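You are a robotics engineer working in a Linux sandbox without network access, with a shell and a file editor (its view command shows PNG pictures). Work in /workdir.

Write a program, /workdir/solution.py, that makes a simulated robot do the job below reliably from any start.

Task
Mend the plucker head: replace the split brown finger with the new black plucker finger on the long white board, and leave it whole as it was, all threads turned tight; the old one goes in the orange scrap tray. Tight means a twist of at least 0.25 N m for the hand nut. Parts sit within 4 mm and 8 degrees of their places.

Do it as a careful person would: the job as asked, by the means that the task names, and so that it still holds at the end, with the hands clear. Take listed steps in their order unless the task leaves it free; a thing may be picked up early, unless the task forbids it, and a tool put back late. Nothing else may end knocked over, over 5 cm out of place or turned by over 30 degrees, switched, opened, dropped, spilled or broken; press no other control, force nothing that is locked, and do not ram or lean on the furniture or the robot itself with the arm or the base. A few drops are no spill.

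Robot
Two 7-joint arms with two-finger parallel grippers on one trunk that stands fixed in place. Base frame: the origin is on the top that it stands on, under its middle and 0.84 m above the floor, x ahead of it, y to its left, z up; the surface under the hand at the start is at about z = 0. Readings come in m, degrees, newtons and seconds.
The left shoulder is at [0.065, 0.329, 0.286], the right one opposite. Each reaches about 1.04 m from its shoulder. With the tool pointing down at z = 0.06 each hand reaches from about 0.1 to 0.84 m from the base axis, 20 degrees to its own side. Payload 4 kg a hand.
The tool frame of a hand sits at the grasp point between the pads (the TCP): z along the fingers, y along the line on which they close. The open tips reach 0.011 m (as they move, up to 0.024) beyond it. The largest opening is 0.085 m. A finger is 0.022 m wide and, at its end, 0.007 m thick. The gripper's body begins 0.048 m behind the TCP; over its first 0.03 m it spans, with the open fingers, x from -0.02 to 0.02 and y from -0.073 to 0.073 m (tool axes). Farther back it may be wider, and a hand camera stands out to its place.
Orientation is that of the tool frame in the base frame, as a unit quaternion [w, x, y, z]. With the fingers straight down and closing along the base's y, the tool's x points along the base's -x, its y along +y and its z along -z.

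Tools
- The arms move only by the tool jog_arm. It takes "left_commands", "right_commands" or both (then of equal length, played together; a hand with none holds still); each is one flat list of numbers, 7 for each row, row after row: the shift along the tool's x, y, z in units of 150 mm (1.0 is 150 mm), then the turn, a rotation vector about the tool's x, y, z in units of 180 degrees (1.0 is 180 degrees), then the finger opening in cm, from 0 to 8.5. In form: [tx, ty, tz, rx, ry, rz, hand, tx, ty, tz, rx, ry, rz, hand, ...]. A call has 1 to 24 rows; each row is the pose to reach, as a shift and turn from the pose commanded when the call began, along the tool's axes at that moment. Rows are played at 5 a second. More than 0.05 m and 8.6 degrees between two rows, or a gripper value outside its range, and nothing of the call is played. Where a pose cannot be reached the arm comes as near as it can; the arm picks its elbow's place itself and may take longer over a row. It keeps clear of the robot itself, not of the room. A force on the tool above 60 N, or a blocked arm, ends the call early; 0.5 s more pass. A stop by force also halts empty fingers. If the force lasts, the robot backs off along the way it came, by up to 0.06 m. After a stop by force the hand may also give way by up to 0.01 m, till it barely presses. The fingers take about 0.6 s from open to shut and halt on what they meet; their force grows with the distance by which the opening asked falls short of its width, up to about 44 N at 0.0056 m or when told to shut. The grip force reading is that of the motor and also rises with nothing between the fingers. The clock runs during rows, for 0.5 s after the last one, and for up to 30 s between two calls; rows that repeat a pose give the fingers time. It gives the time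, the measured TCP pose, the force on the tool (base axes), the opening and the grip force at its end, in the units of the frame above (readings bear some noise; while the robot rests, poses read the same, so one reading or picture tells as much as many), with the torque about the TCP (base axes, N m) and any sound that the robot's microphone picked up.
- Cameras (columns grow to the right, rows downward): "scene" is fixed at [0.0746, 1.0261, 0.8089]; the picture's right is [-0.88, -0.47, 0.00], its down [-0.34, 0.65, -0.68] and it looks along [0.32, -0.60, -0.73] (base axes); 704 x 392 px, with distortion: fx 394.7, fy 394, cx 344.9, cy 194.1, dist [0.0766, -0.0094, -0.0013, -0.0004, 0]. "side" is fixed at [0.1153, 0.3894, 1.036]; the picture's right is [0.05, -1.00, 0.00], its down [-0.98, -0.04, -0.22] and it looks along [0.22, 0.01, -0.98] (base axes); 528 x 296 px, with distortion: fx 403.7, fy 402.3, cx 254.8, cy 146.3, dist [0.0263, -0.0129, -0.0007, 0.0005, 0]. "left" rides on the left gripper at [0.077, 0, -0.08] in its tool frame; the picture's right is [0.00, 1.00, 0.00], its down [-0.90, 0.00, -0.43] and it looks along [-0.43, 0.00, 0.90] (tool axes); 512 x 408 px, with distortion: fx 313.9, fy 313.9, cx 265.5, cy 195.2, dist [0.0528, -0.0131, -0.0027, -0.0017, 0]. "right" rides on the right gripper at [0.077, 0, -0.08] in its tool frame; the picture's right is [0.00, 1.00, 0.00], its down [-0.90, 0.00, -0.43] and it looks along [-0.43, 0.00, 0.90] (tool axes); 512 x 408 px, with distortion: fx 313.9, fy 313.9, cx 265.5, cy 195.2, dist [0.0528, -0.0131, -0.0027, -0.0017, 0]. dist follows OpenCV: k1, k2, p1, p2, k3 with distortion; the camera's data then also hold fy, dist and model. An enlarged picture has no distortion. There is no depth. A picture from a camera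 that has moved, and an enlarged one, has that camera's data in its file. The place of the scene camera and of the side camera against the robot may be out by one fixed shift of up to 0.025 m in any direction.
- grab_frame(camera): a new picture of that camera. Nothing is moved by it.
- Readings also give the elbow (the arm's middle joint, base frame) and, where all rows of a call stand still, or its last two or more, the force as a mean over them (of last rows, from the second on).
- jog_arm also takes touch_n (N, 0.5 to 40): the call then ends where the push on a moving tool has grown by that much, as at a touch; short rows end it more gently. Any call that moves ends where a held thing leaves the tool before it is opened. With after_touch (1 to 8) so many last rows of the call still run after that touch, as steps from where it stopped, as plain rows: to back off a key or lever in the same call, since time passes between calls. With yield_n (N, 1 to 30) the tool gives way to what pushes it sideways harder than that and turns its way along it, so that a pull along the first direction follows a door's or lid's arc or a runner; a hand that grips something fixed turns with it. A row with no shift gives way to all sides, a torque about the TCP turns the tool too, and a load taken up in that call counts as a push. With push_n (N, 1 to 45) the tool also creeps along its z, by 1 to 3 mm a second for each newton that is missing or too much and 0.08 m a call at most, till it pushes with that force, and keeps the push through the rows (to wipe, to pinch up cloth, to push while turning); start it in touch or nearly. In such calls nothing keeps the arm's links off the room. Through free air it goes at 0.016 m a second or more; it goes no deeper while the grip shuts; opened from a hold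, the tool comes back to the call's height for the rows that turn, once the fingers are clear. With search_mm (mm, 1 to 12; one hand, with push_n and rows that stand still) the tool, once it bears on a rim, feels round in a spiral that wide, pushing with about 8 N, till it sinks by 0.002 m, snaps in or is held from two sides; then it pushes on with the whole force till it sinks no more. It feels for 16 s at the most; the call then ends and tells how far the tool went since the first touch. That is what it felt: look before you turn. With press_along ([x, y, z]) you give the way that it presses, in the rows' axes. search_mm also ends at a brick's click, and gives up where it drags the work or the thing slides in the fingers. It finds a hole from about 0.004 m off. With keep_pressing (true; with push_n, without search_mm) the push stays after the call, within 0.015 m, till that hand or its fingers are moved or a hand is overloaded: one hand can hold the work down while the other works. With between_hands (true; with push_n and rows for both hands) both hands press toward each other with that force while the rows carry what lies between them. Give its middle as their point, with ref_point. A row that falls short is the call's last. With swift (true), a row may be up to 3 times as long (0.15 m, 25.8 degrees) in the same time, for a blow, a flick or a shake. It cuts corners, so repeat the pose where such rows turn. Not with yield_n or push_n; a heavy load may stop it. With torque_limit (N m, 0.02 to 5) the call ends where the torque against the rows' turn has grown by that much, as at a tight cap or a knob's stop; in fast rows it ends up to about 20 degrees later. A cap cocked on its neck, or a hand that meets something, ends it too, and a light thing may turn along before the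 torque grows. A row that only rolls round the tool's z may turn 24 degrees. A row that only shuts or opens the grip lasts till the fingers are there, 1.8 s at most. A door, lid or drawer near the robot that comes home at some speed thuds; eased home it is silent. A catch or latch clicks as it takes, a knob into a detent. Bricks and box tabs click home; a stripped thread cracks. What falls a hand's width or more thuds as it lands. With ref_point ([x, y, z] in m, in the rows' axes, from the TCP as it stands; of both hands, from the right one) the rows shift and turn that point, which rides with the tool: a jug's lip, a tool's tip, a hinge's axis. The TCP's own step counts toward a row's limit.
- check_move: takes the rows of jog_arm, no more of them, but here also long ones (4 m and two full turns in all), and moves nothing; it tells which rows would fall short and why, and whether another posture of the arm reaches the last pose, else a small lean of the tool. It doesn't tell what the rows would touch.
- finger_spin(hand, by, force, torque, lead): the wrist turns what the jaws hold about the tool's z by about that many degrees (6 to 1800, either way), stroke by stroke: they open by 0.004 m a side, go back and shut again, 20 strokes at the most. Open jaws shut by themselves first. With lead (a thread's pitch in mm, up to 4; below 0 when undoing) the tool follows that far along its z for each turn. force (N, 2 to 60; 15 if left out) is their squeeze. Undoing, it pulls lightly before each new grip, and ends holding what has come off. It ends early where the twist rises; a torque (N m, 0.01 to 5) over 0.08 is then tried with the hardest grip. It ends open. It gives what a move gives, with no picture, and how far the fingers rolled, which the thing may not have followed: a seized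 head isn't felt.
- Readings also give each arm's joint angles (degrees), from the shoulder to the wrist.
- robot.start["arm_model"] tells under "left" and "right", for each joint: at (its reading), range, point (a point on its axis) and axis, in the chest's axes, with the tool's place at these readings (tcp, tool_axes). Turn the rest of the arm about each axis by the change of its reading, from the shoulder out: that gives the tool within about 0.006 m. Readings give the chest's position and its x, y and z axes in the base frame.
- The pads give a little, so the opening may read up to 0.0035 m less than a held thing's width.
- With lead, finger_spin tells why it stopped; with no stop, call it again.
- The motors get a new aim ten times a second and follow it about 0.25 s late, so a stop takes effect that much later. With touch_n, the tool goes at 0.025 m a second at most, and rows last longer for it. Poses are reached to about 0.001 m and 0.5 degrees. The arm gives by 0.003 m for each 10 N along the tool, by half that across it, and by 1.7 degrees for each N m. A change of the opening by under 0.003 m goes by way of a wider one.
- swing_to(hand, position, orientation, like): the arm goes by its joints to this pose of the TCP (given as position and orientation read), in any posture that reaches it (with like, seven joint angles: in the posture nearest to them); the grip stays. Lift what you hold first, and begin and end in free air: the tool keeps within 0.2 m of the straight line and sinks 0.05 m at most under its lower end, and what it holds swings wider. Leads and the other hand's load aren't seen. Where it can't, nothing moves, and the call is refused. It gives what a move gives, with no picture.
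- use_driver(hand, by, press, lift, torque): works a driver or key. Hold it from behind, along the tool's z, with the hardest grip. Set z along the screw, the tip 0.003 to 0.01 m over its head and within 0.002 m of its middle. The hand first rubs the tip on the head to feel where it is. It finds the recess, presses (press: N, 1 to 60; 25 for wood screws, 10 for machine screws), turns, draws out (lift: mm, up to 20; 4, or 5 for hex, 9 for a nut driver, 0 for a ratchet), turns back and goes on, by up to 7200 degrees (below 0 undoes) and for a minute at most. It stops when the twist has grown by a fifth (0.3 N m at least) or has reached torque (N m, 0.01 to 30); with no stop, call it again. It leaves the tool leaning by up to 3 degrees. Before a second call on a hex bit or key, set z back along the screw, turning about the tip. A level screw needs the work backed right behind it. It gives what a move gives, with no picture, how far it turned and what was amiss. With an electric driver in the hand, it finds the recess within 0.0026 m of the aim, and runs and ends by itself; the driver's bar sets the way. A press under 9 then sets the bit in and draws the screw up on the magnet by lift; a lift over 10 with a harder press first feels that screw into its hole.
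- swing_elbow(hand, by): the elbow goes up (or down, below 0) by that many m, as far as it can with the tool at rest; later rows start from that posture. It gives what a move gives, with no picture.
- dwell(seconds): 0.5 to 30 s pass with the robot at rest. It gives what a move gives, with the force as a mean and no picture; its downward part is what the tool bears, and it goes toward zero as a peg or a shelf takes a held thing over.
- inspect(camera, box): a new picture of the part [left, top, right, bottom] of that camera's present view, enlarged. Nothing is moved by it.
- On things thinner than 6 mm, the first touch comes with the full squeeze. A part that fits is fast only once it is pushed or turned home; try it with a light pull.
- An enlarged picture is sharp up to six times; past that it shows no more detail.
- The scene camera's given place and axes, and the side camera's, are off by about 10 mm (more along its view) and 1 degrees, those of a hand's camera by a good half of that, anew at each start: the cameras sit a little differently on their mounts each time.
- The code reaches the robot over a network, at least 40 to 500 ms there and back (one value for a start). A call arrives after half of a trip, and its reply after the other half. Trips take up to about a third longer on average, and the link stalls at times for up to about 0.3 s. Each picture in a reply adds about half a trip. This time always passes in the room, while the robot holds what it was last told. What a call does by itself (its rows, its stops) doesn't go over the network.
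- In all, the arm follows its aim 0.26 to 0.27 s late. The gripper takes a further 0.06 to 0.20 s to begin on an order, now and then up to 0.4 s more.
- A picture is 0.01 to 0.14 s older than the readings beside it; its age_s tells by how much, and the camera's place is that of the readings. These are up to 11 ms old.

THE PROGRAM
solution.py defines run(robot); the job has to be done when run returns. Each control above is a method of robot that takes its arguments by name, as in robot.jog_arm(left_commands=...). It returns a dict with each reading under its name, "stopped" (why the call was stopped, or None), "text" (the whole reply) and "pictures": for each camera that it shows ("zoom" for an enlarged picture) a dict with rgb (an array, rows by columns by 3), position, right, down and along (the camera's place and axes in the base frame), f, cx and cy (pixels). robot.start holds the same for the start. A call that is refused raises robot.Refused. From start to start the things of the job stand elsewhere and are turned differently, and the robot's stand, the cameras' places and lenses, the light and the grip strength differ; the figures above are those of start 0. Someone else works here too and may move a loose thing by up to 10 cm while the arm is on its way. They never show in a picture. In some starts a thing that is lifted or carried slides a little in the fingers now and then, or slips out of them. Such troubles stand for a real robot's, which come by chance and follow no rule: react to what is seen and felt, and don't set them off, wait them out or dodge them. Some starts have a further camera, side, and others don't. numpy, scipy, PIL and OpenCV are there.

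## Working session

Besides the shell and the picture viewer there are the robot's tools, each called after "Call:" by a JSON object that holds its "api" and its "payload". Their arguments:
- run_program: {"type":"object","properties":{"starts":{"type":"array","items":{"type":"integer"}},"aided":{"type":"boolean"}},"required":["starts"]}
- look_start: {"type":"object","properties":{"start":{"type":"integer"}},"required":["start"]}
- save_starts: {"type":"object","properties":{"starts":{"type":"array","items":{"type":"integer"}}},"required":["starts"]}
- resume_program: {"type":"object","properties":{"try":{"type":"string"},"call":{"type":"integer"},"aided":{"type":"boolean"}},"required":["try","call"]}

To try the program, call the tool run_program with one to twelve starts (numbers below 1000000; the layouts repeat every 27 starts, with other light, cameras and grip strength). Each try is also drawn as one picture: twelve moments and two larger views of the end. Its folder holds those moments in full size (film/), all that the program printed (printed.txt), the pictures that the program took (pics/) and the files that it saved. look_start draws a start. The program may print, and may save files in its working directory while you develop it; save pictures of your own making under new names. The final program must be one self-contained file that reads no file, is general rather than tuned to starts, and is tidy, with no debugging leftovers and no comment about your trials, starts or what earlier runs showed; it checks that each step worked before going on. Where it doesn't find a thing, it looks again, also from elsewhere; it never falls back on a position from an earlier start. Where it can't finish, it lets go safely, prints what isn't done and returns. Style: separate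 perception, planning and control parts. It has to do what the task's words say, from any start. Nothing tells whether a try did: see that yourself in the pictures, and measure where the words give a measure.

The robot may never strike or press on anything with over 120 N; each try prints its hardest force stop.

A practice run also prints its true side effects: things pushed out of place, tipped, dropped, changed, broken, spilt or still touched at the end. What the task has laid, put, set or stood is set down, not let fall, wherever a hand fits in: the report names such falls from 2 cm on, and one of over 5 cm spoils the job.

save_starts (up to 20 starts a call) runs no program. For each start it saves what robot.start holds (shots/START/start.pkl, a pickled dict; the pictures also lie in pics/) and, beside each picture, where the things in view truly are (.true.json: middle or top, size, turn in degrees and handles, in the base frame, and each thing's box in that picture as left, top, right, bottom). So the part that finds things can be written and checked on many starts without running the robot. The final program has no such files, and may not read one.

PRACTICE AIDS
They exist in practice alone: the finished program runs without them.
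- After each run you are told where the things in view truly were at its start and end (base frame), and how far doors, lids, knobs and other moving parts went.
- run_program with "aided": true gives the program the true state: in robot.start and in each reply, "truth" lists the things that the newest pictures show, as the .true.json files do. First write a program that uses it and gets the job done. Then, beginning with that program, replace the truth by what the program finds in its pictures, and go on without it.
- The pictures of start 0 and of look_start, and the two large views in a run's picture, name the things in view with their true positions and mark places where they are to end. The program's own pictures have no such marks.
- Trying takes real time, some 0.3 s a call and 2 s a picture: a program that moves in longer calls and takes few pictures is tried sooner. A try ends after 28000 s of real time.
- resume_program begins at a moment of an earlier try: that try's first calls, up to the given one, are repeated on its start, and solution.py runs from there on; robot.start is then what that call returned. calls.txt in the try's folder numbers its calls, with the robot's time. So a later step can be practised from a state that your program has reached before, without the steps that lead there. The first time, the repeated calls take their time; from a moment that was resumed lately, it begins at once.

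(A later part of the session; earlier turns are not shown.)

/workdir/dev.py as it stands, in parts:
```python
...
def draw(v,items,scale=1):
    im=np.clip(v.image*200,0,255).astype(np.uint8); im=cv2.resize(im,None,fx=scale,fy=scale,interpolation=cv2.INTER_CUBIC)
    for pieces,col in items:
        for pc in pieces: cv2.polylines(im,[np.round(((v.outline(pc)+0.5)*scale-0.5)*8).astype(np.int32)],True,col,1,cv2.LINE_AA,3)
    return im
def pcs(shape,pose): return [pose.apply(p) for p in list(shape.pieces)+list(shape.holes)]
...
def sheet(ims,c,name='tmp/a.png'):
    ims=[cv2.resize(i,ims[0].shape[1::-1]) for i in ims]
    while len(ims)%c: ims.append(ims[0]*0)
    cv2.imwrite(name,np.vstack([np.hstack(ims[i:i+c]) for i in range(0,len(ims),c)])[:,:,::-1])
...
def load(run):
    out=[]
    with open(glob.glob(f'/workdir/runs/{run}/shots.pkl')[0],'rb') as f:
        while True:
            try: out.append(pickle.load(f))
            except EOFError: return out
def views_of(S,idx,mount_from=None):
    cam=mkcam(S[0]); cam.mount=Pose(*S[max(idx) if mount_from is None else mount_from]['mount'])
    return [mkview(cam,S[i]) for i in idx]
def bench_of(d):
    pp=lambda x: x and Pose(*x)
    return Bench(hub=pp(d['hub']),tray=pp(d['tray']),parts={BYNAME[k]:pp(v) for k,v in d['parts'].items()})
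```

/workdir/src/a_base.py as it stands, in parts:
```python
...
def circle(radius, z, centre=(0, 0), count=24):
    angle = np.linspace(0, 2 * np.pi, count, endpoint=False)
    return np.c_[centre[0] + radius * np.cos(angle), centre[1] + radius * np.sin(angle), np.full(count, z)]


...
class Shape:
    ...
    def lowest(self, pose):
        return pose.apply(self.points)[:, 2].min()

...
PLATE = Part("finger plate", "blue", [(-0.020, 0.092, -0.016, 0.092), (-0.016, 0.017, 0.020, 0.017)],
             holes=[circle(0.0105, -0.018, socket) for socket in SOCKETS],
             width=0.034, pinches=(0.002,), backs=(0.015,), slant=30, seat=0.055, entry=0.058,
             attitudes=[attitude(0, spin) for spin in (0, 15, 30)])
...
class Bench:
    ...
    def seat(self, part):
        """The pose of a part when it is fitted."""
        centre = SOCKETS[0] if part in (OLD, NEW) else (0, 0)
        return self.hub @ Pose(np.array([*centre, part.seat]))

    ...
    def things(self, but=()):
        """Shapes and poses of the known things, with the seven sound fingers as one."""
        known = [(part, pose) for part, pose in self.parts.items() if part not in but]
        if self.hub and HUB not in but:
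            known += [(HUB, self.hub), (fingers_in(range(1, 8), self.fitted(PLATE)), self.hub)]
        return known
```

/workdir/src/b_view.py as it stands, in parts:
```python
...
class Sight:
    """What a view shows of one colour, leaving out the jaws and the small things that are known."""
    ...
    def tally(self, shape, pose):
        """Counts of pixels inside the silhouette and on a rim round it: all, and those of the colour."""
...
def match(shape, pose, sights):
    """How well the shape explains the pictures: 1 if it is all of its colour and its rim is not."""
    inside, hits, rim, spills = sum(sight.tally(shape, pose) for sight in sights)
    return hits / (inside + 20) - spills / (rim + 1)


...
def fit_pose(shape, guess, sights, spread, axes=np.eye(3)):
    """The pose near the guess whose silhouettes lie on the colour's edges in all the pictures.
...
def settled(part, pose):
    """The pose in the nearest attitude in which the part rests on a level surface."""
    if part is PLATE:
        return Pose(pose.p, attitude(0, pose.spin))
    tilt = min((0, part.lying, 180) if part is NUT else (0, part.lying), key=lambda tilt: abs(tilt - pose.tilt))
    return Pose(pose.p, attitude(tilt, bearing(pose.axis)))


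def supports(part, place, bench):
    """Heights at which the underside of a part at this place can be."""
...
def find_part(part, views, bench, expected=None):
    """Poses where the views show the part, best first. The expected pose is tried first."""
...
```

View /workdir/tmp/a.png

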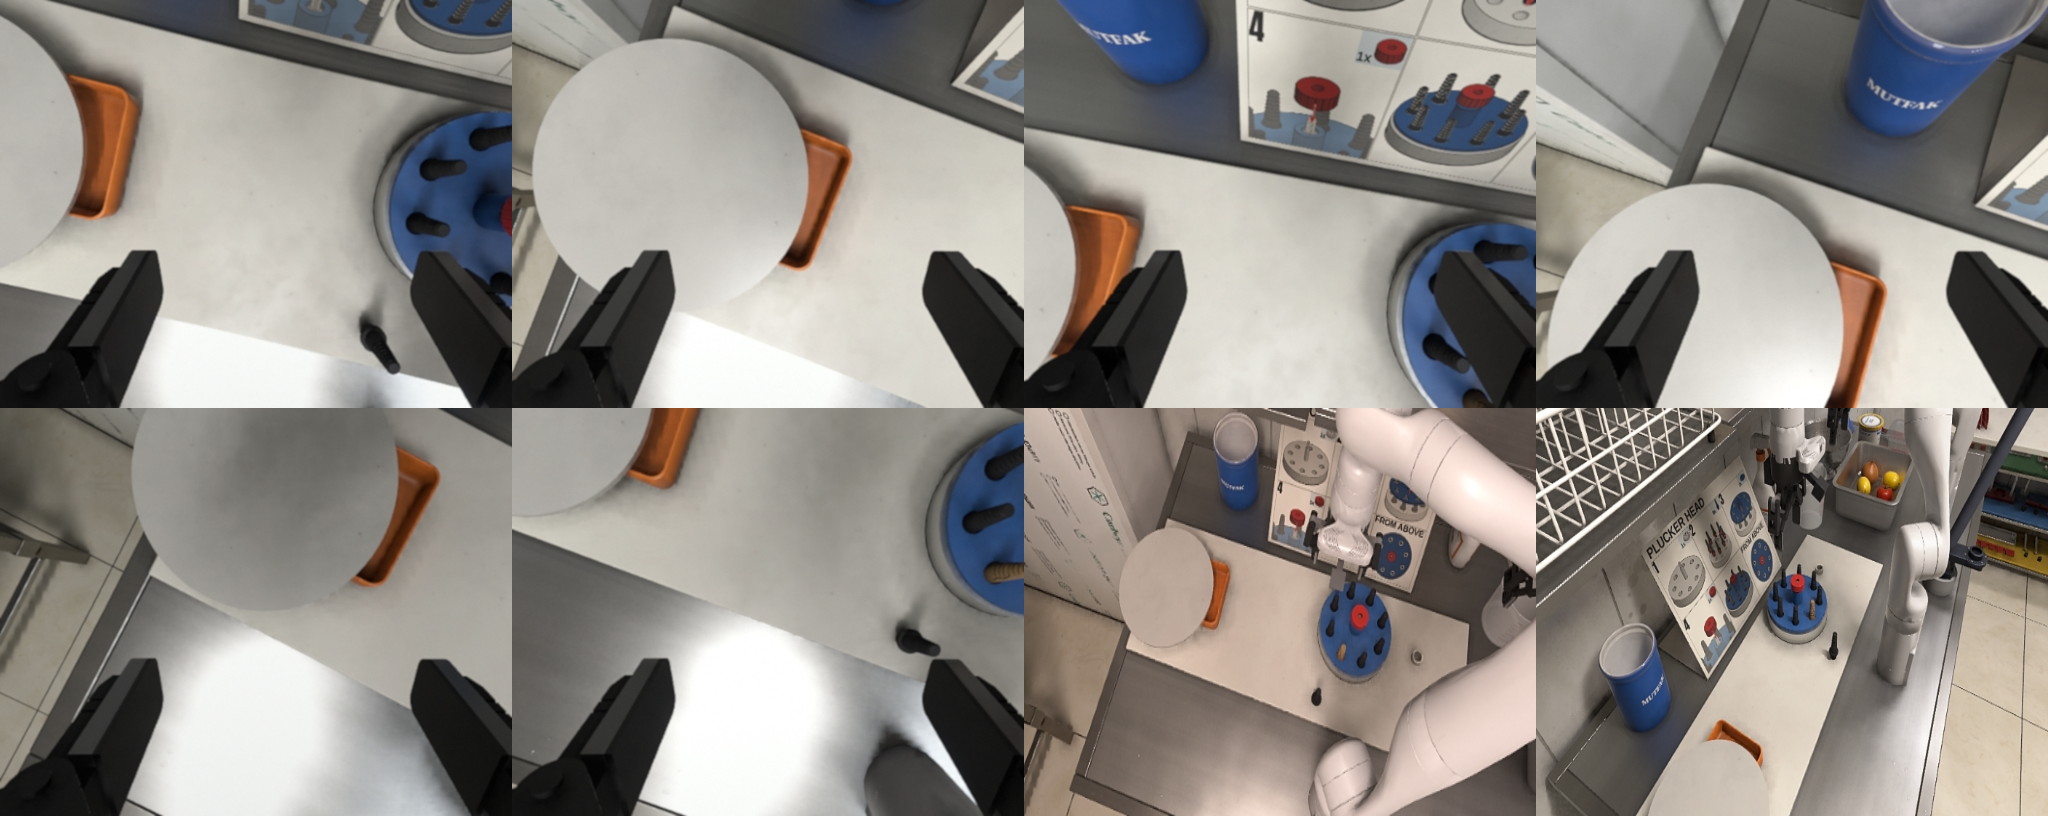

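```bash
cd /workdir; for s in 28 32 38 44 45 53; do echo == $s; grep -n -B5 -m1 "SETBACK swing_to was refused" runs/017_start$s/log.txt | cut -c1-170; done; python3 - <<'E'
exec(open('dev.py').read())
S=load('017_start27'); V=views_of(S,[16,17]); b=bench_of(S[17]); print([p.name for p in b.parts])
sights=[Sight(v,'blue',b.things(but=[PLATE])) for v in V]
e=b.seat(PLATE); print(match(PLATE,e,sights),[s.tally(PLATE,e) for s in sights])
l=fit_pose(PLATE,settled(PLATE,e),sights,[.01,.01,.01,0,0,10]); print(l.p*1000,l.spin,match(PLATE,l,sights),[s.tally(PLATE,l) for s in sights])
E
```

```text
== 28
66-  > set_down [<[290.  180.   29.4] t0.0>0 s157>, <[250.  170.   29.4] t0.0>0 s157>, <[290.  140.   29.4] t0.0>0 s157> ..5]
67-   > bring [<[290.  180.   29.4] t0.0>0 s157>, <[250.  170.   29.4] t0.0>0 s157>, <[290.  140.   29.4] t0.0>0 s157> ..5]
68-    > get_ready 
69-     #44 jog_arm 3  t 280.0 [308.9 329.4 219.9  -0.5  -0.1 241.5] w 0.0409 F [0.7, -0.6, -0.9] J [  62   57  127  127  -42   94 -163] 
70-     #45 swing_to   t 280.0 [308.9 329.4 219.9  -0.5  -0.1 241.5] w 0.0409 F [0.7, -0.6, -0.9] J [  62   57  127  127  -42   94 -163] 
71:     SETBACK swing_to was refused: it found no way there; nothing moved
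== 32
67-  > set_down [<[290.  180.   29.1] t0.0>0 s158>, <[290.  140.   29.1] t0.0>0 s158>, <[250.  120.   29.1] t0.0>0 s158> ..5]
68-   > bring [<[290.  180.   29.1] t0.0>0 s158>, <[290.  140.   29.1] t0.0>0 s158>, <[250.  120.   29.1] t0.0>0 s158> ..5]
69-    > get_ready 
70-     #45 jog_arm 3  t 275.3 [311.9 331.2 220.    0.   -0.3 247. ] w 0.0399 F [-0.5, -0.5, -1.3] J [  60   59  128  127  -43   96 -166] 
71-     #46 swing_to   t 275.3 [311.9 331.2 220.    0.   -0.3 247. ] w 0.0399 F [-0.5, -0.5, -1.3] J [  60   59  128  127  -43   96 -166] 
72:     SETBACK swing_to was refused: it found no way there; nothing moved
== 38
320-   > bring [<[250.  100.   24.6] t98.0>-150 s30>, <[250.  100.   24.6] t98.0>-120 s60>, <[250.  100.   24.6] t98.0>-90 s90> ..8]
321-    > get_ready 
322-     #196 jog_arm 2  t 614.8 [ 531.2  167.1  140.5   -0.9  -31.9 -181.3] w 0.0171 F [0.7, 0.0, -0.9] J [ 64  32  52 124 106 -14  48] 
323-     #197 jog_arm 3  t 616.5 [ 472.8  165.9  219.6   -0.9  -31.8 -181.3] w 0.0171 F [0.3, -0.3, -1.2] J [ 96  28  87 126 133 -27  22] 
324-     #198 swing_to   t 616.5 [ 472.8  165.9  219.6   -0.9  -31.8 -181.3] w 0.0171 F [0.3, -0.3, -1.2] J [ 96  28  87 126 133 -27  22] 
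325:     SETBACK swing_to was refused: it found no way there; nothing moved
== 44
66-  > set_down [<[290.  180.   29.3] t0.0>0 s157>, <[290.  140.   29.3] t0.0>0 s157>, <[260.  110.   29.3] t0.0>0 s157> ..5]
67-   > bring [<[290.  180.   29.3] t0.0>0 s157>, <[290.  140.   29.3] t0.0>0 s157>, <[260.  110.   29.3] t0.0>0 s157> ..5]
68-    > get_ready 
69-     #44 jog_arm 3  t 284.9 [309.6 329.8 219.4  -0.3   0.1 246.5] w 0.0417 F [-0.1, -0.7, 0.5] J [  61   58  127  127  -43   95 -167] 
70-     #45 swing_to   t 284.9 [309.6 329.8 219.4  -0.3   0.1 246.5] w 0.0417 F [-0.1, -0.7, 0.5] J [  61   58  127  127  -43   95 -167] 
71:     SETBACK swing_to was refused: it found no way there; nothing moved
== 45
68-  > set_down [<[290.  180.   29.6] t0.0>0 s158>, <[250.  170.   29.6] t0.0>0 s158>, <[290.  140.   29.6] t0.0>0 s158> ..5]
69-   > bring [<[290.  180.   29.6] t0.0>0 s158>, <[250.  170.   29.6] t0.0>0 s158>, <[290.  140.   29.6] t0.0>0 s158> ..5]
70-    > get_ready 
71-     #46 jog_arm 3  t 286.6 [310.7 328.4 219.9   0.6   0.9 241.8] w 0.041 F [-0.4, 0.3, -0.9] J [  62   57  126  126  -42   94 -165] 
72-     #47 swing_to   t 286.6 [310.7 328.4 219.9   0.6   0.9 241.8] w 0.041 F [-0.4, 0.3, -0.9] J [  62   57  126  126  -42   94 -165] 
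73:     SETBACK swing_to was refused: it found no way there; nothing moved
== 53
70-  > set_down [<[290.  180.   28.8] t0.0>0 s158>, <[250.  170.   28.8] t0.0>0 s158>, <[290.  140.   28.8] t0.0>0 s158> ..5]
71-   > bring [<[290.  180.   28.8] t0.0>0 s158>, <[250.  170.   28.8] t0.0>0 s158>, <[290.  140.   28.8] t0.0>0 s158> ..5]
72-    > get_ready 
73-     #48 jog_arm 3  t 289.9 [308.4 330.4 219.7   0.1  -0.1 242.1] w 0.0399 F [0.7, 0.0, 0.0] J [  63   56  126  127  -42   92 -165] 
74-     #49 swing_to   t 289.9 [308.4 330.4 219.7   0.1  -0.1 242.1] w 0.0399 F [0.7, 0.0, 0.0] J [  63   56  126  127  -42   92 -165] 
75:     SETBACK swing_to was refused: it found no way there; nothing moved
['split finger', 'finger plate', 'new finger']
0.8486323328011549 [array([29919, 25593,  2631,    11]), array([31014, 26306,  2674,     4])]
[370.59 330.17  69.93] 159.69344009971363 0.8237748857317587 [array([30021, 25626,  2692,    50]), array([31050, 26210,  2766,    85])]
```

```bash
cd /workdir; grep -H RESULT tmp/fk/*.txt | grep -v "'ok': True.*'warn': \[\]" | cut -c1-220; grep -c "'ok': True" tmp/fk/*.txt | grep -c ":1"; ls tmp/fk | wc -l; cat tmp/fk/*.txt | grep Setback | sort | uniq -c | sort -rn
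```

```text
tmp/fk/1.txt:RESULT 1 17 {'ok': False, 't': 601, 'calls': 208, 'pics': 105, 'warn': []} 68
tmp/fk/12.txt:RESULT 12 20 {'ok': False, 't': 573, 'calls': 175, 'pics': 110, 'warn': []} 110
tmp/fk/13.txt:RESULT 13 11 {'ok': False, 't': 525, 'calls': 178, 'pics': 84, 'warn': []} 47
tmp/fk/15.txt:RESULT 15 11 {'ok': False, 't': 585, 'calls': 205, 'pics': 100, 'warn': []} 52
tmp/fk/16.txt:RESULT 16 19 {'ok': False, 't': 400, 'calls': 117, 'pics': 51, 'warn': []} 21
tmp/fk/17.txt:RESULT 17 25 {'ok': False, 't': 533, 'calls': 155, 'pics': 101, 'warn': []} 144
tmp/fk/18.txt:RESULT 18 11 {'ok': False, 't': 641, 'calls': 229, 'pics': 120, 'warn': []} 77
tmp/fk/20.txt:RESULT 20 11 {'ok': False, 't': 402, 'calls': 117, 'pics': 51, 'warn': []} 30
tmp/fk/22.txt:RESULT 22 25 {'ok': False, 't': 395, 'calls': 114, 'pics': 49, 'warn': []} 21
tmp/fk/25.txt:RESULT 25 17 {'ok': False, 't': 400, 'calls': 114, 'pics': 49, 'warn': []} 20
tmp/fk/26.txt:RESULT 26 26 {'ok': False, 't': 401, 'calls': 118, 'pics': 51, 'warn': []} 27
tmp/fk/27.txt:RESULT 27 0 {'ok': False, 't': 398, 'calls': 114, 'pics': 49, 'warn': []} 18
tmp/fk/29.txt:RESULT 29 18 {'ok': False, 't': 465, 'calls': 142, 'pics': 74, 'warn': []} 60
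tmp/fk/30.txt:RESULT 30 1 {'ok': False, 't': 399, 'calls': 116, 'pics': 51, 'warn': []} 40
tmp/fk/32.txt:RESULT 32 11 {'ok': False, 't': 559, 'calls': 172, 'pics': 113, 'warn': []} 72
tmp/fk/33.txt:RESULT 33 11 {'ok': False, 't': 571, 'calls': 199, 'pics': 98, 'warn': []} 86
tmp/fk/35.txt:RESULT 35 1 {'ok': False, 't': 760, 'calls': 299, 'pics': 136, 'warn': []} 110
tmp/fk/36.txt:RESULT 36 9 {'ok': False, 't': 565, 'calls': 196, 'pics': 98, 'warn': []} 70
tmp/fk/38.txt:RESULT 38 5 {'ok': False, 't': 497, 'calls': 155, 'pics': 77, 'warn': []} 79
tmp/fk/39.txt:RESULT 39 18 {'ok': False, 't': 395, 'calls': 116, 'pics': 51, 'warn': []} 33
tmp/fk/40.txt:RESULT 40 19 {'ok': False, 't': 454, 'calls': 140, 'pics': 71, 'warn': []} 82
tmp/fk/5.txt:RESULT 5 22 {'ok': False, 't': 536, 'calls': 157, 'pics': 100, 'warn': []} 241
tmp/fk/7.txt:RESULT 7 18 {'ok': False, 't': 453, 'calls': 139, 'pics': 71, 'warn': []} 45
17
40
     36 Setback: the finger plate is stuck.
     32 Setback: the finger plate slipped out of the jaws.
     28 Setback: the split finger slipped out of the jaws.
     27 Setback: the hand nut slipped out of the jaws.
     24 Setback: there is no way to take hold of the new finger.
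     23 Setback: the new finger slipped out of the jaws.
     16 Setback: there is no way to take hold of the split finger.
     12 Setback: the finger plate is not to be found.
      4 Setback: the hand nut is not to be found.
      1 Setback: the split finger is not where it was.
```

```bash
cd /workdir; python3 - <<'E'
exec(open('dev.py').read())
S=load('017_start27'); V=views_of(S,[16,17]); b=bench_of(S[17])
e=b.seat(PLATE); print(find_part(PLATE,V,b,e))
print(supports(PLATE,e.p,b), PLATE.lowest(e))
V=views_of(S,[18,19]); b=bench_of(S[19]); print([p.name for p in b.parts]); print(find_part(PLATE,V,b,e))
sights=[Sight(v,'blue',b.things(but=[PLATE])) for v in V]
print(match(PLATE,e,sights),[s.tally(PLATE,e) for s in sights])
E
for s in 38 44 53; do echo == $s; grep -n -B6 "SETBACK the.*slipped" runs/017_start$s/log.txt | cut -c1-170 | head -12; done
```

```text
[Pose(p=array([0.37, 0.33, 0.07]), R=array([[-0.94, -0.35,  0.  ],
       [ 0.35, -0.94,  0.  ],
       [ 0.  ,  0.  ,  1.  ]]))]
[np.float64(0.00025526323572166824), np.float64(0.014255263235721669), np.float64(0.029255263235721668), np.float64(0.04425526323572167), np.float64(0.05925526323572167), np.float64(0.07425526323572167), np.float64(0.08925526323572167), np.float64(0.10425526323572167)] 0.04925526323572167
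['split finger', 'new finger']
[]
0.8377005640371524 [array([24559, 20725,  2528,     0]), array([24212, 20292,  2527,    15])]
== 38
120-   #75 LOOK 22
121-   #76 jog_arm 16 {'touch_n': 3} t 369.2 [371.1 331.2  86.8   0.    0.2  -7.6] w 0.0449 F [0.0, 0.3, 0.4] J [ -4  23  -5 129   4  28   4] 
122-   #77 jog_arm 1  t 370.4 [370.2 330.1  85.6   0.    0.3  -7.6] w 0.0449 F [0.4, 0.3, 1.4] J [ -4  23  -5 129   4  28   4] 
123-   #78 jog_arm 1  t 372.0 [370.4 330.1  85.9  -0.1  -0.2  -7.5] w 0.0334 F [-1.0, -0.3, -0.5] J [ -4  23  -5 129   4  28   4] 
124-  > lift 0.0580
125-   #79 jog_arm 15 {'touch_n': 10} t 376.0 [370.6 329.5 140.5   0.1  -0.4  -7.3] w 0.0001 F [-0.2, 0.2, -0.2] J [ -5  15  -6 125   2  39   5] stopped in row 15 (left h
126:   SETBACK the finger plate slipped out of the jaws
127:  SETBACK the finger plate slipped out of the jaws
== 44
213-     TRUE [([0.306, 0.356, 0.1], 0, -98.0)] was <[304.7 356.5 114.3] t0.0>40 s157> now <[304.  356.3  99.8] t0.0>71 s157>
214-  > set_down [<[340.6 770.4  29.2] t98.0>-122 s58>, <[340.6 770.4  29.2] t98.0>-152 s28>, <[340.6 770.4  29.2] t98.0>-92 s88> ..32]
215-   > bring [<[340.6 770.4  29.2] t98.0>-122 s58>, <[340.6 770.4  29.2] t98.0>-152 s28>, <[340.6 770.4  29.2] t98.0>-92 s88> ..32]
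216-    #129 jog_arm 1  t 429.6 [306.4 355.3 146.8   0.2  -0.2   7.6] w 0.0147 F [-0.5, -0.5, -1.0] J [ -3   7   3 135   0  38  -1] 
217-    #130 jog_arm 2  t 430.8 [305.8 356.6 202.6   0.2  -0.1   7.7] w 0.0147 F [-0.2, -0.2, -0.5] J [ -3   0   3 128   0  52  -2] 
218-    #131 jog_arm 12  t 435.6 [315.6 758.4 203.4  26.2 -48.2  28. ] w 0.0 F [0.3, -0.7, -0.6] J [ -50   30   46  131 -103   66  144] stopped in row 12 (left hand): the
219:    SETBACK the split finger slipped out of the jaws
220:   SETBACK the split finger slipped out of the jaws
221:  SETBACK the split finger slipped out of the jaws
== 53
```

```bash
cd /workdir; python3 - <<'E'
exec(open('dev.py').read())
S=load('017_start27')
V=views_of(S,[18,19]); b=bench_of(S[19]); e=b.seat(PLATE)
sights=[Sight(v,'blue',b.things(but=[PLATE])) for v in V]
l=fit_pose(PLATE,settled(PLATE,e),sights,[.01,.01,.01,0,0,10]); print(l.p*1000,l.spin,match(PLATE,l,sights),[s.tally(PLATE,l) for s in sights])
l2=fit_pose(PLATE,e,sights,[.01,.01,.01,15,15,15]); print(l2.p*1000,l2.spin,l2.tilt,match(PLATE,l2,sights))
ims=[]
for v,s in zip(V,sights):
    im=draw(v,[(pcs(PLATE,l),(0,255,0))],2)
    for x,y in s.edges: cv2.circle(im,(int(2*x+0.5),int(2*y+0.5)),1,(255,0,255),-1)
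    ims.append(im)
sheet(ims,2)
E
```

```text
[370.62 330.15  69.06] 140.12592885590544 0.4695555309853466 [array([21719, 17923,  3913,  1387]), array([21415, 17572,  3880,  1364])]
[370.47 330.21  69.11] 136.39444789178185 0.22659797122145262 0.40408476606033067
```

View /workdir/tmp/a.png

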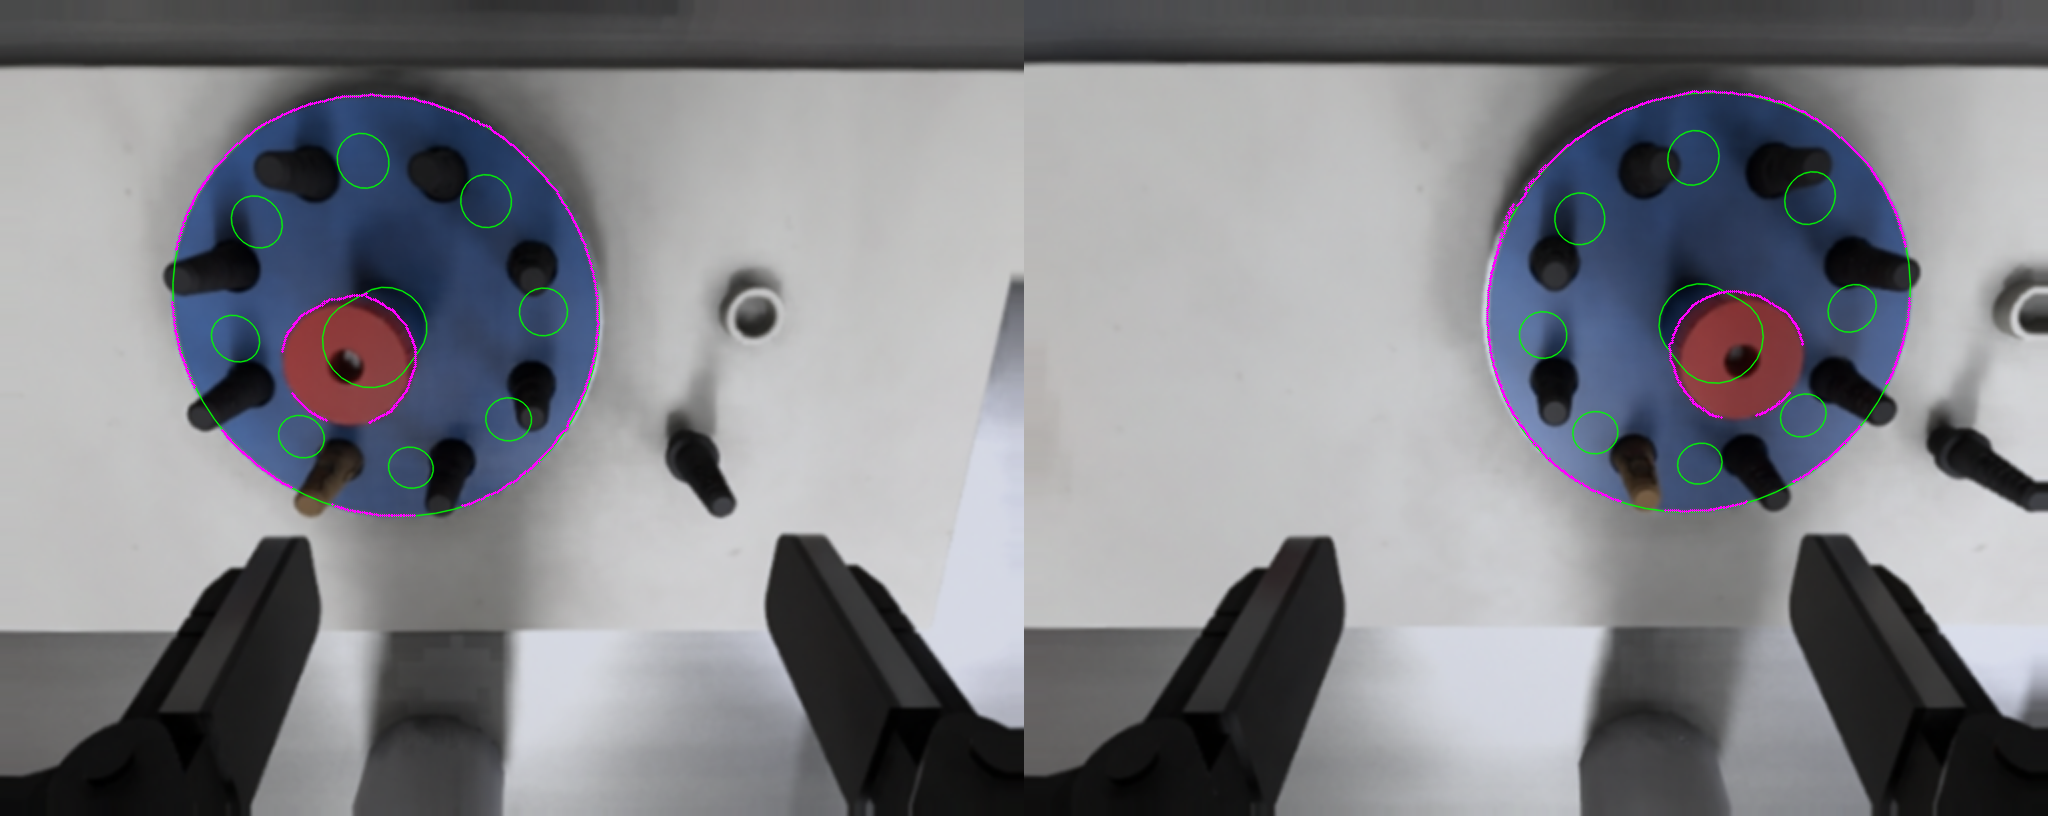

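```bash
cd /workdir; sed -n 196,214p runs/017_start44/log.txt | cut -c1-200; sed -n '222,$p' runs/017_start44/log.txt | grep -v -E "jog_arm|LOOK|get_ready|swing_to|look_over|find_tray|odd_s|find_hub" | cut -c1-200 | head -60
```

```text
     TRUE [([0.307, 0.356, 0.064], 0, -90.0)] match [np.float64(0.85)]
 > move_part split finger in its place
  = grasping  split finger [<[340.6 770.4  29.2] t98.0>-122 s58>, <[340.6 770.4  29.2] t98.0>-152 s28>, <[340.6 770.4  29.2] t98.0>-92 s88> ..32] 180 -> [307.2 356.3  84.8   0.   -0.    7.5] (0.6s)
  > grasp split finger [307.2 356.3  84.8   0.   -0.    7.5]
   #118 jog_arm 1  t 414.3 [349.1 396.3 208.1   0.   -7.7   0.3] w 0.028 F [-1.4, -0.7, 0.1] J [-10   1   6 127  -3  45  17] 
   #119 jog_arm 3  t 416.5 [308.  357.2 141.1   0.1   0.1   7.3] w 0.028 F [-0.3, -0.7, 0.4] J [ -4   8   2 135   0  37   0] 
   #120 jog_arm 1  t 417.4 [307.  356.6 141.   -0.3  -0.1   7.8] w 0.028 F [0.0, 0.5, 0.3] J [ -5   8   3 135  -1  37   0] 
   #121 LOOK 34
   #122 jog_arm 15 {'touch_n': 3} t 421.7 [307.1 357.7  85.2  -0.3  -0.1   7.8] w 0.028 F [-0.9, -0.3, -0.3] J [ -6  18   2 140  -2  22   2] 
   #123 jog_arm 1  t 422.6 [307.7 356.6  85.5   0.1   0.1   7.3] w 0.028 F [-0.1, 0.2, 0.4] J [ -4  18   2 140  -2  22   1] 
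   #124 jog_arm 1  t 423.6 [306.8 356.3  84.1   0.1   0.1   7.3] w 0.028 F [-0.7, 0.8, -0.2] J [ -4  18   2 140  -2  22   1] 
   #125 jog_arm 1  t 425.4 [307.1 356.4  84.    0.4  -0.1   7.6] w 0.017 F [0.3, 0.1, -0.8] J [ -4  18   3 140  -2  22   0] 
  > lift 0.0140
   #126 jog_arm 4 {'touch_n': 10} t 427.1 [307.4 355.4  98.5   0.2  -0.2   7.6] w 0.0147 F [-0.4, 0.2, -0.6] J [ -3  15   3 139  -1  25   0] 
   #127 jog_arm 1  t 428.1 [304.6 356.4 133.5   0.4  -0.1   7.6] w 0.0147 F [-0.3, 0.3, -0.6] J [ -3   9   3 136   0  35  -1] 
   #128 LOOK 35
   = check_grip split finger <[ 0.1  0.  19.2] t179.6>-68 s-150> v35 -> <[-0.7  0.2 33.7] t179.6>-68 s-150> (0.0s)
     TRUE [([0.306, 0.356, 0.1], 0, -98.0)] was <[304.7 356.5 114.3] t0.0>40 s157> now <[304.  356.3  99.8] t0.0>71 s157>
  > set_down [<[340.6 770.4  29.2] t98.0>-122 s58>, <[340.6 770.4  29.2] t98.0>-152 s28>, <[340.6 770.4  29.2] t98.0>-92 s88> ..32]
 > recover
 > take_stock
  > check_head
     TRUE [([0.37, 0.33, 0.061], 0, -90.0)]
  > locate split finger [v36, v37, v38 ..4]
   = find_part split finger [v42, v43] <[307.2 356.3  64.8] t0.0>0 s157> -> [] (0.2s)
     TRUE [([0.308, 0.657, 0.025], 98, -73.0)] match []
   = find_part split finger [v36, v37, v38 ..4] -> [<[308.5 657.1  25.5] t98.0>-160 s20>, <[243.9 980.   10.4] t98.0>-67 s113>] (10.6s)
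     TRUE [([0.308, 0.657, 0.025], 98, -73.0)] match [np.float64(0.79), np.float64(0.63)]
   = find_part split finger [v44, v45] <[308.5 657.1  25.5] t98.0>-160 s20> -> [<[308.2 656.4  25.1] t98.0>-161 s19>] (0.3s)
     TRUE [([0.308, 0.657, 0.025], 98, -73.0)] match [np.float64(0.86)]
 > locate split finger
  = find_part split finger [v46, v47] <[308.2 656.4  25.1] t98.0>-161 s19> -> [<[308.1 656.2  25.4] t98.0>-161 s19>] (0.3s)
    TRUE [([0.308, 0.657, 0.025], 98, -73.0)] match [np.float64(0.87)]
 > move_part split finger in its place
  = grasping  split finger [<[341.2 770.   29.2] t98.0>-122 s58>, <[341.2 770.   29.2] t98.0>-152 s28>, <[341.2 770.   29.2] t98.0>-92 s88> ..32] 180 -> [284.  647.7  46.6   5.9 -17.   19.3] (1.4s)
  > grasp split finger [284.  647.7  46.6   5.9 -17.   19.3]
  > lift 0.0080
   = check_grip split finger <[17.5  0.  28.3] t100.1>180 s180> v49 -> <[16.6  0.1 30.9] t100.1>180 s180> (0.0s)
     TRUE [([0.308, 0.656, 0.094], 98, -74.0)] was <[307.3 655.8  95. ] t97.9>-161 s20> now <[307.2 655.7  92.2] t97.9>-161 s20>
  > set_down [<[341.2 770.   29.2] t98.0>-122 s58>, <[341.2 770.   29.2] t98.0>-152 s28>, <[341.2 770.   29.2] t98.0>-92 s88> ..32]
   > bring [<[341.2 770.   29.2] t98.0>-122 s58>, <[341.2 770.   29.2] t98.0>-152 s28>, <[341.2 770.   29.2] t98.0>-92 s88> ..32]
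    = check_grip split finger <[16.6  0.1 30.9] t100.1>180 s180> v50 -> <[16.3  0.1 31.4] t100.1>180 s180> (0.1s)
      TRUE [([0.341, 0.77, 0.07], 98, -35.0)] was <[340.8 769.3  67.8] t98.1>-122 s57> now <[340.8 769.2  67.3] t98.1>-122 s57>
   > release
 > take_stock
  > locate finger plate [v51, v52, v53 ..4]
   = find_part finger plate [v55, v56] <[331.5 549.1  35.7] t0.0>0 s157> -> [] (0.6s)
     TRUE [([0.274, 0.523, 0.034], 0, -90.0)] match []
   = find_part finger plate [v51, v52, v53 ..4] -> [<[274.6 523.7  34.5] t0.0>0 s22>] (3.9s)
     TRUE [([0.274, 0.523, 0.034], 0, -90.0)] match [np.float64(0.94)]
   = find_part finger plate [v57, v58] <[274.6 523.7  34.5] t0.0>0 s22> -> [<[274.2 523.3  35.6] t0.0>0 s22>] (0.4s)
     TRUE [([0.274, 0.523, 0.034], 0, -90.0)] match [np.float64(0.89)]
  > check_head
     TRUE [([0.37, 0.33, 0.061], 0, -90.0)]
  > locate split finger [v51, v52, v53 ..4]
   = find_part split finger [v61, v62] <[341.6 770.9  26.2] t98.0>-122 s59> -> [<[339.7 769.7  30.3] t98.0>-122 s58>] (4.0s)
     TRUE [([0.341, 0.772, 0.029], 98, -36.0)] match [np.float64(0.68)]
 > locate new finger
  = find_part new finger [v63, v64] <[454.9 112.   50.3] t0.0>0 s2> -> [<[454.6 112.2  49.5] t0.0>0 s5>] (0.3s)
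    TRUE [([0.455, 0.112, 0.049], 0, -154.0)] match [np.float64(0.75)]
 > move_part new finger in its place
  = grasping  new finger [<[307.  356.1  64.8] t0.0>0 s157>] 35 -> [ 451.2  110.9   69.     5.2  -14.1 -159.8] (0.9s)
  > grasp new finger [ 451.2  110.9   69.     5.2  -14.1 -159.8]
  > lift 0.0080
   = check_grip new finger <[ 1.6  0.  20. ] t164.9>-179 s-165> v66 -> None (0.1s)
     TRUE [([0.454, 0.113, 0.091], 1, -154.0)] was <[454.1 113.2  91.3] t0.0>-168 s5> now None
  > insert 0
   > bring [<[307.  356.1  64.8] t0.0>0 s157>]
    = check_grip new finger <[ 1.6  0.  20. ] t164.9>-179 s-165> v67 -> <[ 0.5  0.3 21.1] t164.9>-179 s-165> (0.1s)
      TRUE [([0.306, 0.356, 0.114], 1, 58.0)] was <[306.1 356.6 113.9] t0.3>100 s-142> now <[305.5 355.3 113.2] t0.3>100 s-142>
   > feel_for_hole
  > release
 > take_stock
  > check_head
     TRUE [([0.37, 0.33, 0.061], 0, -90.0)]
   = find_part new finger [v72, v73] <[307.9 355.7  63.1] t0.3>-18 s-142> -> [<[307.3 356.7  63.7] t0.0>0 s-16>] (0.1s)
     TRUE [([0.308, 0.356, 0.064], 0, 62.0)] match [np.float64(0.86)]
 > locate finger plate
  = find_part finger plate [v74, v75] <[274.2 523.3  35.6] t0.0>0 s22> -> [<[273.9 523.2  34.7] t0.0>0 s22>] (0.3s)
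```

```bash
cd /workdir; sed -n '290,$p' runs/017_start38/log.txt | grep -v -E "LOOK|get_ready|look_over|find_tray|odd_s|find_hub" | awk '/move_part/{m=1} /take_stock/{m=0} m||/TRUE|find_part/' | cut -c1-190 | head -100
```

```text
   = find_part split finger [v51, v52] <[340.9 770.7  41.2] t55.0>-153 s163> -> [<[327.9 762.5  29.1] t98.0>-152 s28>] (1.4s)
     TRUE [([0.33, 0.763, 0.029], 98, -60.0)] match [np.float64(0.74)]
  = find_part new finger [v53, v54] <[536.7 166.9   9.3] t98.0>-1 s179> -> [<[536.7 166.7   9.1] t98.0>-1 s179>] (6.4s)
    TRUE [([0.537, 0.167, 0.01], 98, -99.0)] match [np.float64(0.72)]
 > move_part new finger in its place
  = grasping  new finger [<[307.6 355.8  64.1] t0.0>0 s157>] 35 -> None (0.2s)
  = grasping  new finger [<[250.  100.   49.1] t0.0>0 s157>, <[330.  100.   49.1] t0.0>0 s157>, <[290.   90.   49.1] t0.0>0 s157> ..5] 60 -> None (0.4s)
  = grasping  new finger [<[250.  100.   24.6] t98.0>-150 s30>, <[250.  100.   24.6] t98.0>-120 s60>, <[250.  100.   24.6] t98.0>-90 s90> ..8] 180 -> [ 531.   166.8   26.9   -0.7  -32.  -181
  > grasp new finger [ 531.   166.8   26.9   -0.7  -32.  -181.3]
   #185 jog_arm 1  t 590.9 [472.3 224.5 124.8  -6.5 -18.9 -18.8] w 0.0281 F [-0.6, 0.2, 0.2] J [  4  21 -11 126   9  13  -3] 
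   #186 jog_arm 24  t 596.8 [ 531.9  166.3   68.9   -0.9  -31.8 -181.4] w 0.0281 F [0.1, 0.1, 0.4] J [ 63  45  52 127  63 -22  85] 
   #187 jog_arm 1  t 597.9 [ 530.7  166.6   69.1   -0.6  -32.2 -181.4] w 0.0281 F [-0.1, 0.0, 0.0] J [ 64  46  53 127  62 -22  85] 
   #189 jog_arm 11 {'touch_n': 3} t 602.0 [ 530.6  166.7   25.9   -0.6  -32.2 -181.4] w 0.0281 F [-0.2, 0.0, 0.0] J [ 64  56  55 128  53 -30  89] 
   #190 jog_arm 1  t 603.3 [ 531.4  167.8   27.1   -0.6  -32.2 -181.4] w 0.0281 F [0.7, 0.0, -1.1] J [ 64  55  55 128  53 -30  89] 
   #191 jog_arm 1  t 604.5 [ 531.5  166.5   27.1   -0.9  -31.8 -181.3] w 0.0281 F [-0.2, 0.0, 0.3] J [ 64  55  54 127  54 -30  89] 
   #192 jog_arm 1  t 606.1 [ 531.6  166.6   28.    -0.9  -31.9 -181.3] w 0.0171 F [0.1, 0.3, 2.2] J [ 64  55  54 127  54 -30  88] 
  > lift 0.0080
   #193 jog_arm 3 {'touch_n': 10} t 607.7 [ 530.8  166.1   34.9   -1.1  -31.8 -181.3] w 0.0171 F [-0.6, -0.1, -1.1] J [ 64  53  54 127  55 -29  88] 
   #194 jog_arm 2  t 609.1 [ 531.5  166.3   83.9   -1.1  -31.8 -181.3] w 0.0171 F [-1.1, 0.3, -0.2] J [ 62  42  50 126  67 -18  82] 
   = check_grip new finger <[ 5.7  0.  18.7] t50.1>180 s0> v56 -> None (0.2s)
     TRUE [([0.535, 0.166, 0.067], 97, -98.0)] was <[536.6 166.1  65. ] t98.1>-1 s179> now None
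  > set_down [<[250.  100.   24.6] t98.0>-150 s30>, <[250.  100.   24.6] t98.0>-120 s60>, <[250.  100.   24.6] t98.0>-90 s90> ..8]
   > bring [<[250.  100.   24.6] t98.0>-150 s30>, <[250.  100.   24.6] t98.0>-120 s60>, <[250.  100.   24.6] t98.0>-90 s90> ..8]
     #196 jog_arm 2  t 614.8 [ 531.2  167.1  140.5   -0.9  -31.9 -181.3] w 0.0171 F [0.7, 0.0, -0.9] J [ 64  32  52 124 106 -14  48] 
     #197 jog_arm 3  t 616.5 [ 472.8  165.9  219.6   -0.9  -31.8 -181.3] w 0.0171 F [0.3, -0.3, -1.2] J [ 96  28  87 126 133 -27  22] 
     #198 swing_to   t 616.5 [ 472.8  165.9  219.6   -0.9  -31.8 -181.3] w 0.0171 F [0.3, -0.3, -1.2] J [ 96  28  87 126 133 -27  22] 
     SETBACK swing_to was refused: it found no way there; nothing moved
    SETBACK swing_to was refused: it found no way there; nothing moved
   SETBACK swing_to was refused: it found no way there; nothing moved
  SETBACK swing_to was refused: it found no way there; nothing moved
 > recover
  > lift 0.0080
   #199 jog_arm 3 {'touch_n': 10} t 618.7 [ 473.5  165.5  228.3   -0.9  -31.9 -181.3] w 0.0171 F [-0.1, -0.4, -0.7] J [ 98  28  89 125 134 -29  21] 
   = check_grip new finger <[ 5.7  0.  18.7] t50.1>180 s0> v57 -> None (0.1s)
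     TRUE [([0.477, 0.166, 0.21], 100, -101.0)] was <[478.6 165.3 209.4] t98.0>-1 s179> now None
  > set_down [<[250.  100.   49.1] t0.0>0 s157>, <[330.  100.   49.1] t0.0>0 s157>, <[290.   90.   49.1] t0.0>0 s157> ..13]
   > bring [<[250.  100.   49.1] t0.0>0 s157>, <[330.  100.   49.1] t0.0>0 s157>, <[290.   90.   49.1] t0.0>0 s157> ..13]
     #201 swing_to   t 618.7 [ 473.5  165.5  228.3   -0.9  -31.9 -181.3] w 0.0171 F [-0.1, -0.4, -0.7] J [ 98  28  89 125 134 -29  21] 
     SETBACK swing_to was refused: it found no way there; nothing moved
    SETBACK swing_to was refused: it found no way there; nothing moved
   SETBACK swing_to was refused: it found no way there; nothing moved
  #202 jog_arm 24 {'touch_n': 3} t 628.9 [ 473.7  165.7  133.3   -0.9  -31.9 -181.3] w 0.0171 F [-0.6, -1.5, 0.0] J [ 54  23  28 132 105   4  47] 
  #203 jog_arm 24 {'touch_n': 3} t 634.9 [ 472.9  165.2   42.    -0.8  -31.8 -181.3] w 0.0171 F [-0.2, 0.1, 1.5] J [ 27  38  -7 135 136  29  15] stopped in row 24 (left hand): the force on t
  > release
   #204 jog_arm 1  t 636.9 [ 472.9  165.1   41.9   -0.8  -31.8 -181.3] w 0.0286 F [1.4, 0.2, 0.3] J [ 27  38  -7 135 136  29  15] 
   #205 jog_arm 2  t 638.2 [ 472.7  165.3   82.4   -0.9  -31.8 -181.3] w 0.0286 F [0.4, -0.3, -0.2] J [ 32  30  -1 134 128  20  24] 
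   #206 jog_arm 2  t 640.3 [ 472.4  166.1  140.1   -1.1  -32.  -181.3] w 0.0286 F [-0.1, -0.3, -0.3] J [ 54  22  28 132  92   5  60] 
   #207 jog_arm 3  t 642.7 [ 473.3  166.7  220.1   -1.1  -32.  -181.3] w 0.0286 F [-0.2, 0.1, -0.6] J [ 26  10  -6 124  45  24 111] 
   #208 swing_to   t 649.6 [365.5 328.8 263.1   0.  -22.1   0.2] w 0.0286 F [-0.2, 0.1, 1.3] J [  0 -12   0 130   0  40   0] 
     TRUE [([0.37, 0.33, 0.061], 0, -90.0)]
   = find_part new finger [v64, v65] <[478.  165.1  23.1] t98.1>-1 s178> -> [<[476.3 166.3  19.2] t98.0>-1 s179>] (3.0s)
     TRUE [([0.477, 0.165, 0.023], 103, -104.0)] match [np.float64(0.73)]
  = find_part new finger [v66, v67] <[476.3 166.3  19.2] t98.0>-1 s179> -> [<[476.7 165.9  21.7] t98.0>-2 s178>] (2.3s)
    TRUE [([0.477, 0.165, 0.023], 103, -104.0)] match [np.float64(0.71)]
 > move_part new finger in its place
  = grasping  new finger [<[307.8 356.3  64.1] t0.0>0 s158>] 35 -> None (0.1s)
  = grasping  new finger [<[250.  100.   49.1] t0.0>0 s158>, <[330.  100.   49.1] t0.0>0 s158>, <[290.   90.   49.1] t0.0>0 s158> ..5] 60 -> None (0.2s)
  = grasping  new finger [<[250.  100.   24.6] t98.0>-150 s30>, <[250.  100.   24.6] t98.0>-120 s60>, <[250.  100.   24.6] t98.0>-90 s90> ..8] 180 -> [ 474.4  166.    41.2   -0.6  -22.  -181
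  > grasp new finger [ 474.4  166.    41.2   -0.6  -22.  -181.5]
   #231 jog_arm 1  t 699.9 [456.8 224.2 134.3  -7.6 -18.7 -21.8] w 0.0281 F [0.6, 0.7, -0.9] J [  0  19 -14 128   7  14   2] 
   #232 jog_arm 23  t 705.6 [ 473.3  165.6   81.2   -0.5  -22.  -181.6] w 0.0281 F [0.4, 0.3, 0.3] J [ 14  31 -19 125  76  20  81] 
   #233 jog_arm 1  t 706.8 [ 475.2  165.7   81.6   -0.5  -22.1 -181.4] w 0.0281 F [0.3, 0.0, -0.2] J [ 14  31 -19 125  76  20  81] 
   #234 jog_arm 1  t 708.0 [ 474.   166.4   81.3   -0.5  -22.1 -181.4] w 0.0281 F [0.9, -0.3, 0.5] J [ 14  31 -19 125  76  20  81] 
   #236 jog_arm 11 {'touch_n': 3} t 712.1 [ 473.7  166.2   40.6   -0.7  -21.7 -181.4] w 0.0281 F [0.2, 0.3, -0.8] J [ 17  37 -14 126  98  18  58] 
   #237 jog_arm 1  t 713.4 [ 474.4  165.5   41.7   -0.3  -22.1 -181.5] w 0.0281 F [0.1, -0.6, -0.5] J [ 18  37 -14 126  98  19  58] 
   #238 jog_arm 1  t 714.9 [ 474.3  165.3   41.4   -0.4  -22.1 -181.5] w 0.0173 F [-0.3, 0.0, -0.7] J [ 18  37 -14 126  98  18  58] 
  > lift 0.0080
   #239 jog_arm 2 {'touch_n': 10} t 716.5 [ 474.3  165.    49.8   -0.4  -22.1 -181.5] w 0.0173 F [0.2, -0.4, 0.2] J [ 18  35 -14 126  93  18  63] 
   #240 jog_arm 2  t 717.9 [ 473.9  165.4   84.3   -0.3  -22.1 -181.5] w 0.0173 F [0.5, 0.6, -0.2] J [ 15  30 -18 125  74  20  83] 
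   = check_grip new finger <[ 5.2  0.  19.2] t59.9>-180 s-0> v69 -> None (0.1s)
     TRUE [([0.476, 0.166, 0.065], 103, -104.0)] was <[476.3 165.4  64.6] t98.0>-2 s178> now None
  > set_down [<[250.  100.   24.6] t98.0>-150 s30>, <[250.  100.   24.6] t98.0>-120 s60>, <[250.  100.   24.6] t98.0>-90 s90> ..8]
   > bring [<[250.  100.   24.6] t98.0>-150 s30>, <[250.  100.   24.6] t98.0>-120 s60>, <[250.  100.   24.6] t98.0>-90 s90> ..8]
    #242 jog_arm 1  t 722.2 [ 473.9  166.2   98.8   -0.3  -22.1 -181.5] w 0.0173 F [-0.4, -0.3, -0.5] J [ 12  29 -22 124  68  22  89] 
    #243 jog_arm 24  t 728.0 [302.3 116.6 100.3  -9.   10.1 -18. ] w 0.0173 F [0.1, -1.2, -1.0] J [ 18  26 -15 123 -11  36  -4] 
    #244 jog_arm 7  t 730.5 [252.4 100.7  97.5 -11.   19.   30. ] w 0.0173 F [-0.3, -0.6, -0.7] J [ 26  27  -6 125 -25  42 -40] 
    #245 jog_arm 1  t 731.7 [251.6 101.7  85.4 -11.4  19.   30.1] w 0.0173 F [0.0, 0.2, -0.9] J [ 25  29  -6 126 -26  39 -38] 
    = check_grip new finger <[ 5.2  0.  19.2] t59.9>-180 s-0> v70 -> <[-0.2 -0.3 21.6] t59.9>-180 s-0> (0.1s)
      TRUE [([0.249, 0.1, 0.067], 103, 108.0)] was <[249.6 100.4  65.7] t98.0>-150 s29> now <[244.3  97.6  65.4] t98.0>-150 s29>
    #247 jog_arm 1  t 733.9 [257.7 103.7  85.5 -11.6  18.8  30.1] w 0.0173 F [0.2, -0.7, 0.0] J [ 24  29  -6 125 -26  40 -38] 
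   #248 jog_arm 17 {'touch_n': 3} t 737.5 [257.5 103.2  45.5 -11.6  18.8  30.1] w 0.0173 F [-0.7, -0.1, -1.0] J [ 23  35  -8 127 -28  32 -34] stopped in row 12 (left hand): the force on the 
   > release
    #249 jog_arm 1  t 738.9 [257.5 103.2  45.5 -11.3  19.2  30.3] w 0.0286 F [-0.1, 0.7, 0.0] J [ 24  36  -8 126 -28  33 -35] 
    #250 jog_arm 2  t 740.3 [257.4 104.   85.  -11.3  18.9  30. ] w 0.0286 F [-0.2, 0.0, -0.2] J [ 25  29  -6 125 -26  40 -38] 
     TRUE [([0.37, 0.33, 0.061], 0, -90.0)]
   = find_part new finger [v77, v78] <[250.3  99.1  25.5] t98.0>-150 s27> -> [<[256.2 103.1  21.7] t98.0>-149 s31>] (0.2s)
     TRUE [([0.256, 0.102, 0.024], 98, 113.0)] match [np.float64(0.82)]
  = find_part new finger [v79, v80] <[256.2 103.1  21.7] t98.0>-149 s31> -> [<[256.6 102.9  22.7] t98.0>-149 s31>] (0.2s)
    TRUE [([0.256, 0.102, 0.024], 98, 113.0)] match [np.float64(0.82)]
 > move_part new finger in its place
  = grasping  new finger [<[307.4 356.3  64.1] t0.0>0 s157>] 35 -> None (0.1s)
  = grasping  new finger [<[360.   90.   49.1] t0.0>0 s157>, <[230.  650.   49.1] t0.0>0 s157>, <[230.  730.   49.1] t0.0>0 s157>] 60 -> [234.3  89.7  36.9  27.  -45.6  30.6] (0.3s)
  > grasp new finger [234.3  89.7  36.9  27.  -45.6  30.6]
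   #276 jog_arm 1  t 788.4 [282.2 144.7 142.4  -6.2  -5.2 -49.9] w 0.0285 F [-0.1, 0.1, -0.2] J [ 11  10 -30 135   8  29   3] 
   #277 jog_arm 14  t 794.4 [235.1  89.8  76.6  27.  -45.5  30.7] w 0.0285 F [0.5, -0.4, 0.4] J [  88   48  -11  122   53   66 -176] 
   #278 jog_arm 1  t 795.7 [234.4  89.   76.5  26.8 -45.4  30.6] w 0.0285 F [0.6, -0.2, -0.1] J [  88   48  -11  122   53   66 -175] 
   #280 jog_arm 10 {'touch_n': 3} t 797.8 [234.5  89.1  76.5  26.8 -45.5  30.6] w 0.0285 F [0.4, 0.0, -0.4] J [  88   48  -11  122   53   66 -175] 
   #281 jog_arm 1  t 799.0 [234.5  89.1  76.5  26.8 -45.5  30.6] w 0.0285 F [0.6, 0.4, -0.4] J [  88   48  -11  122   53   66 -175] 
   #282 jog_arm 1  t 800.2 [234.4  89.1  76.5  26.8 -45.5  30.6] w 0.0285 F [-0.4, 0.1, -0.5] J [  88   48  -11  122   53   66 -175] 
   #283 jog_arm 1  t 801.4 [234.4  89.1  76.5  26.8 -45.5  30.6] w 0.0285 F [-0.3, 0.2, 0.0] J [  88   48  -11  122   53   66 -175] 
```

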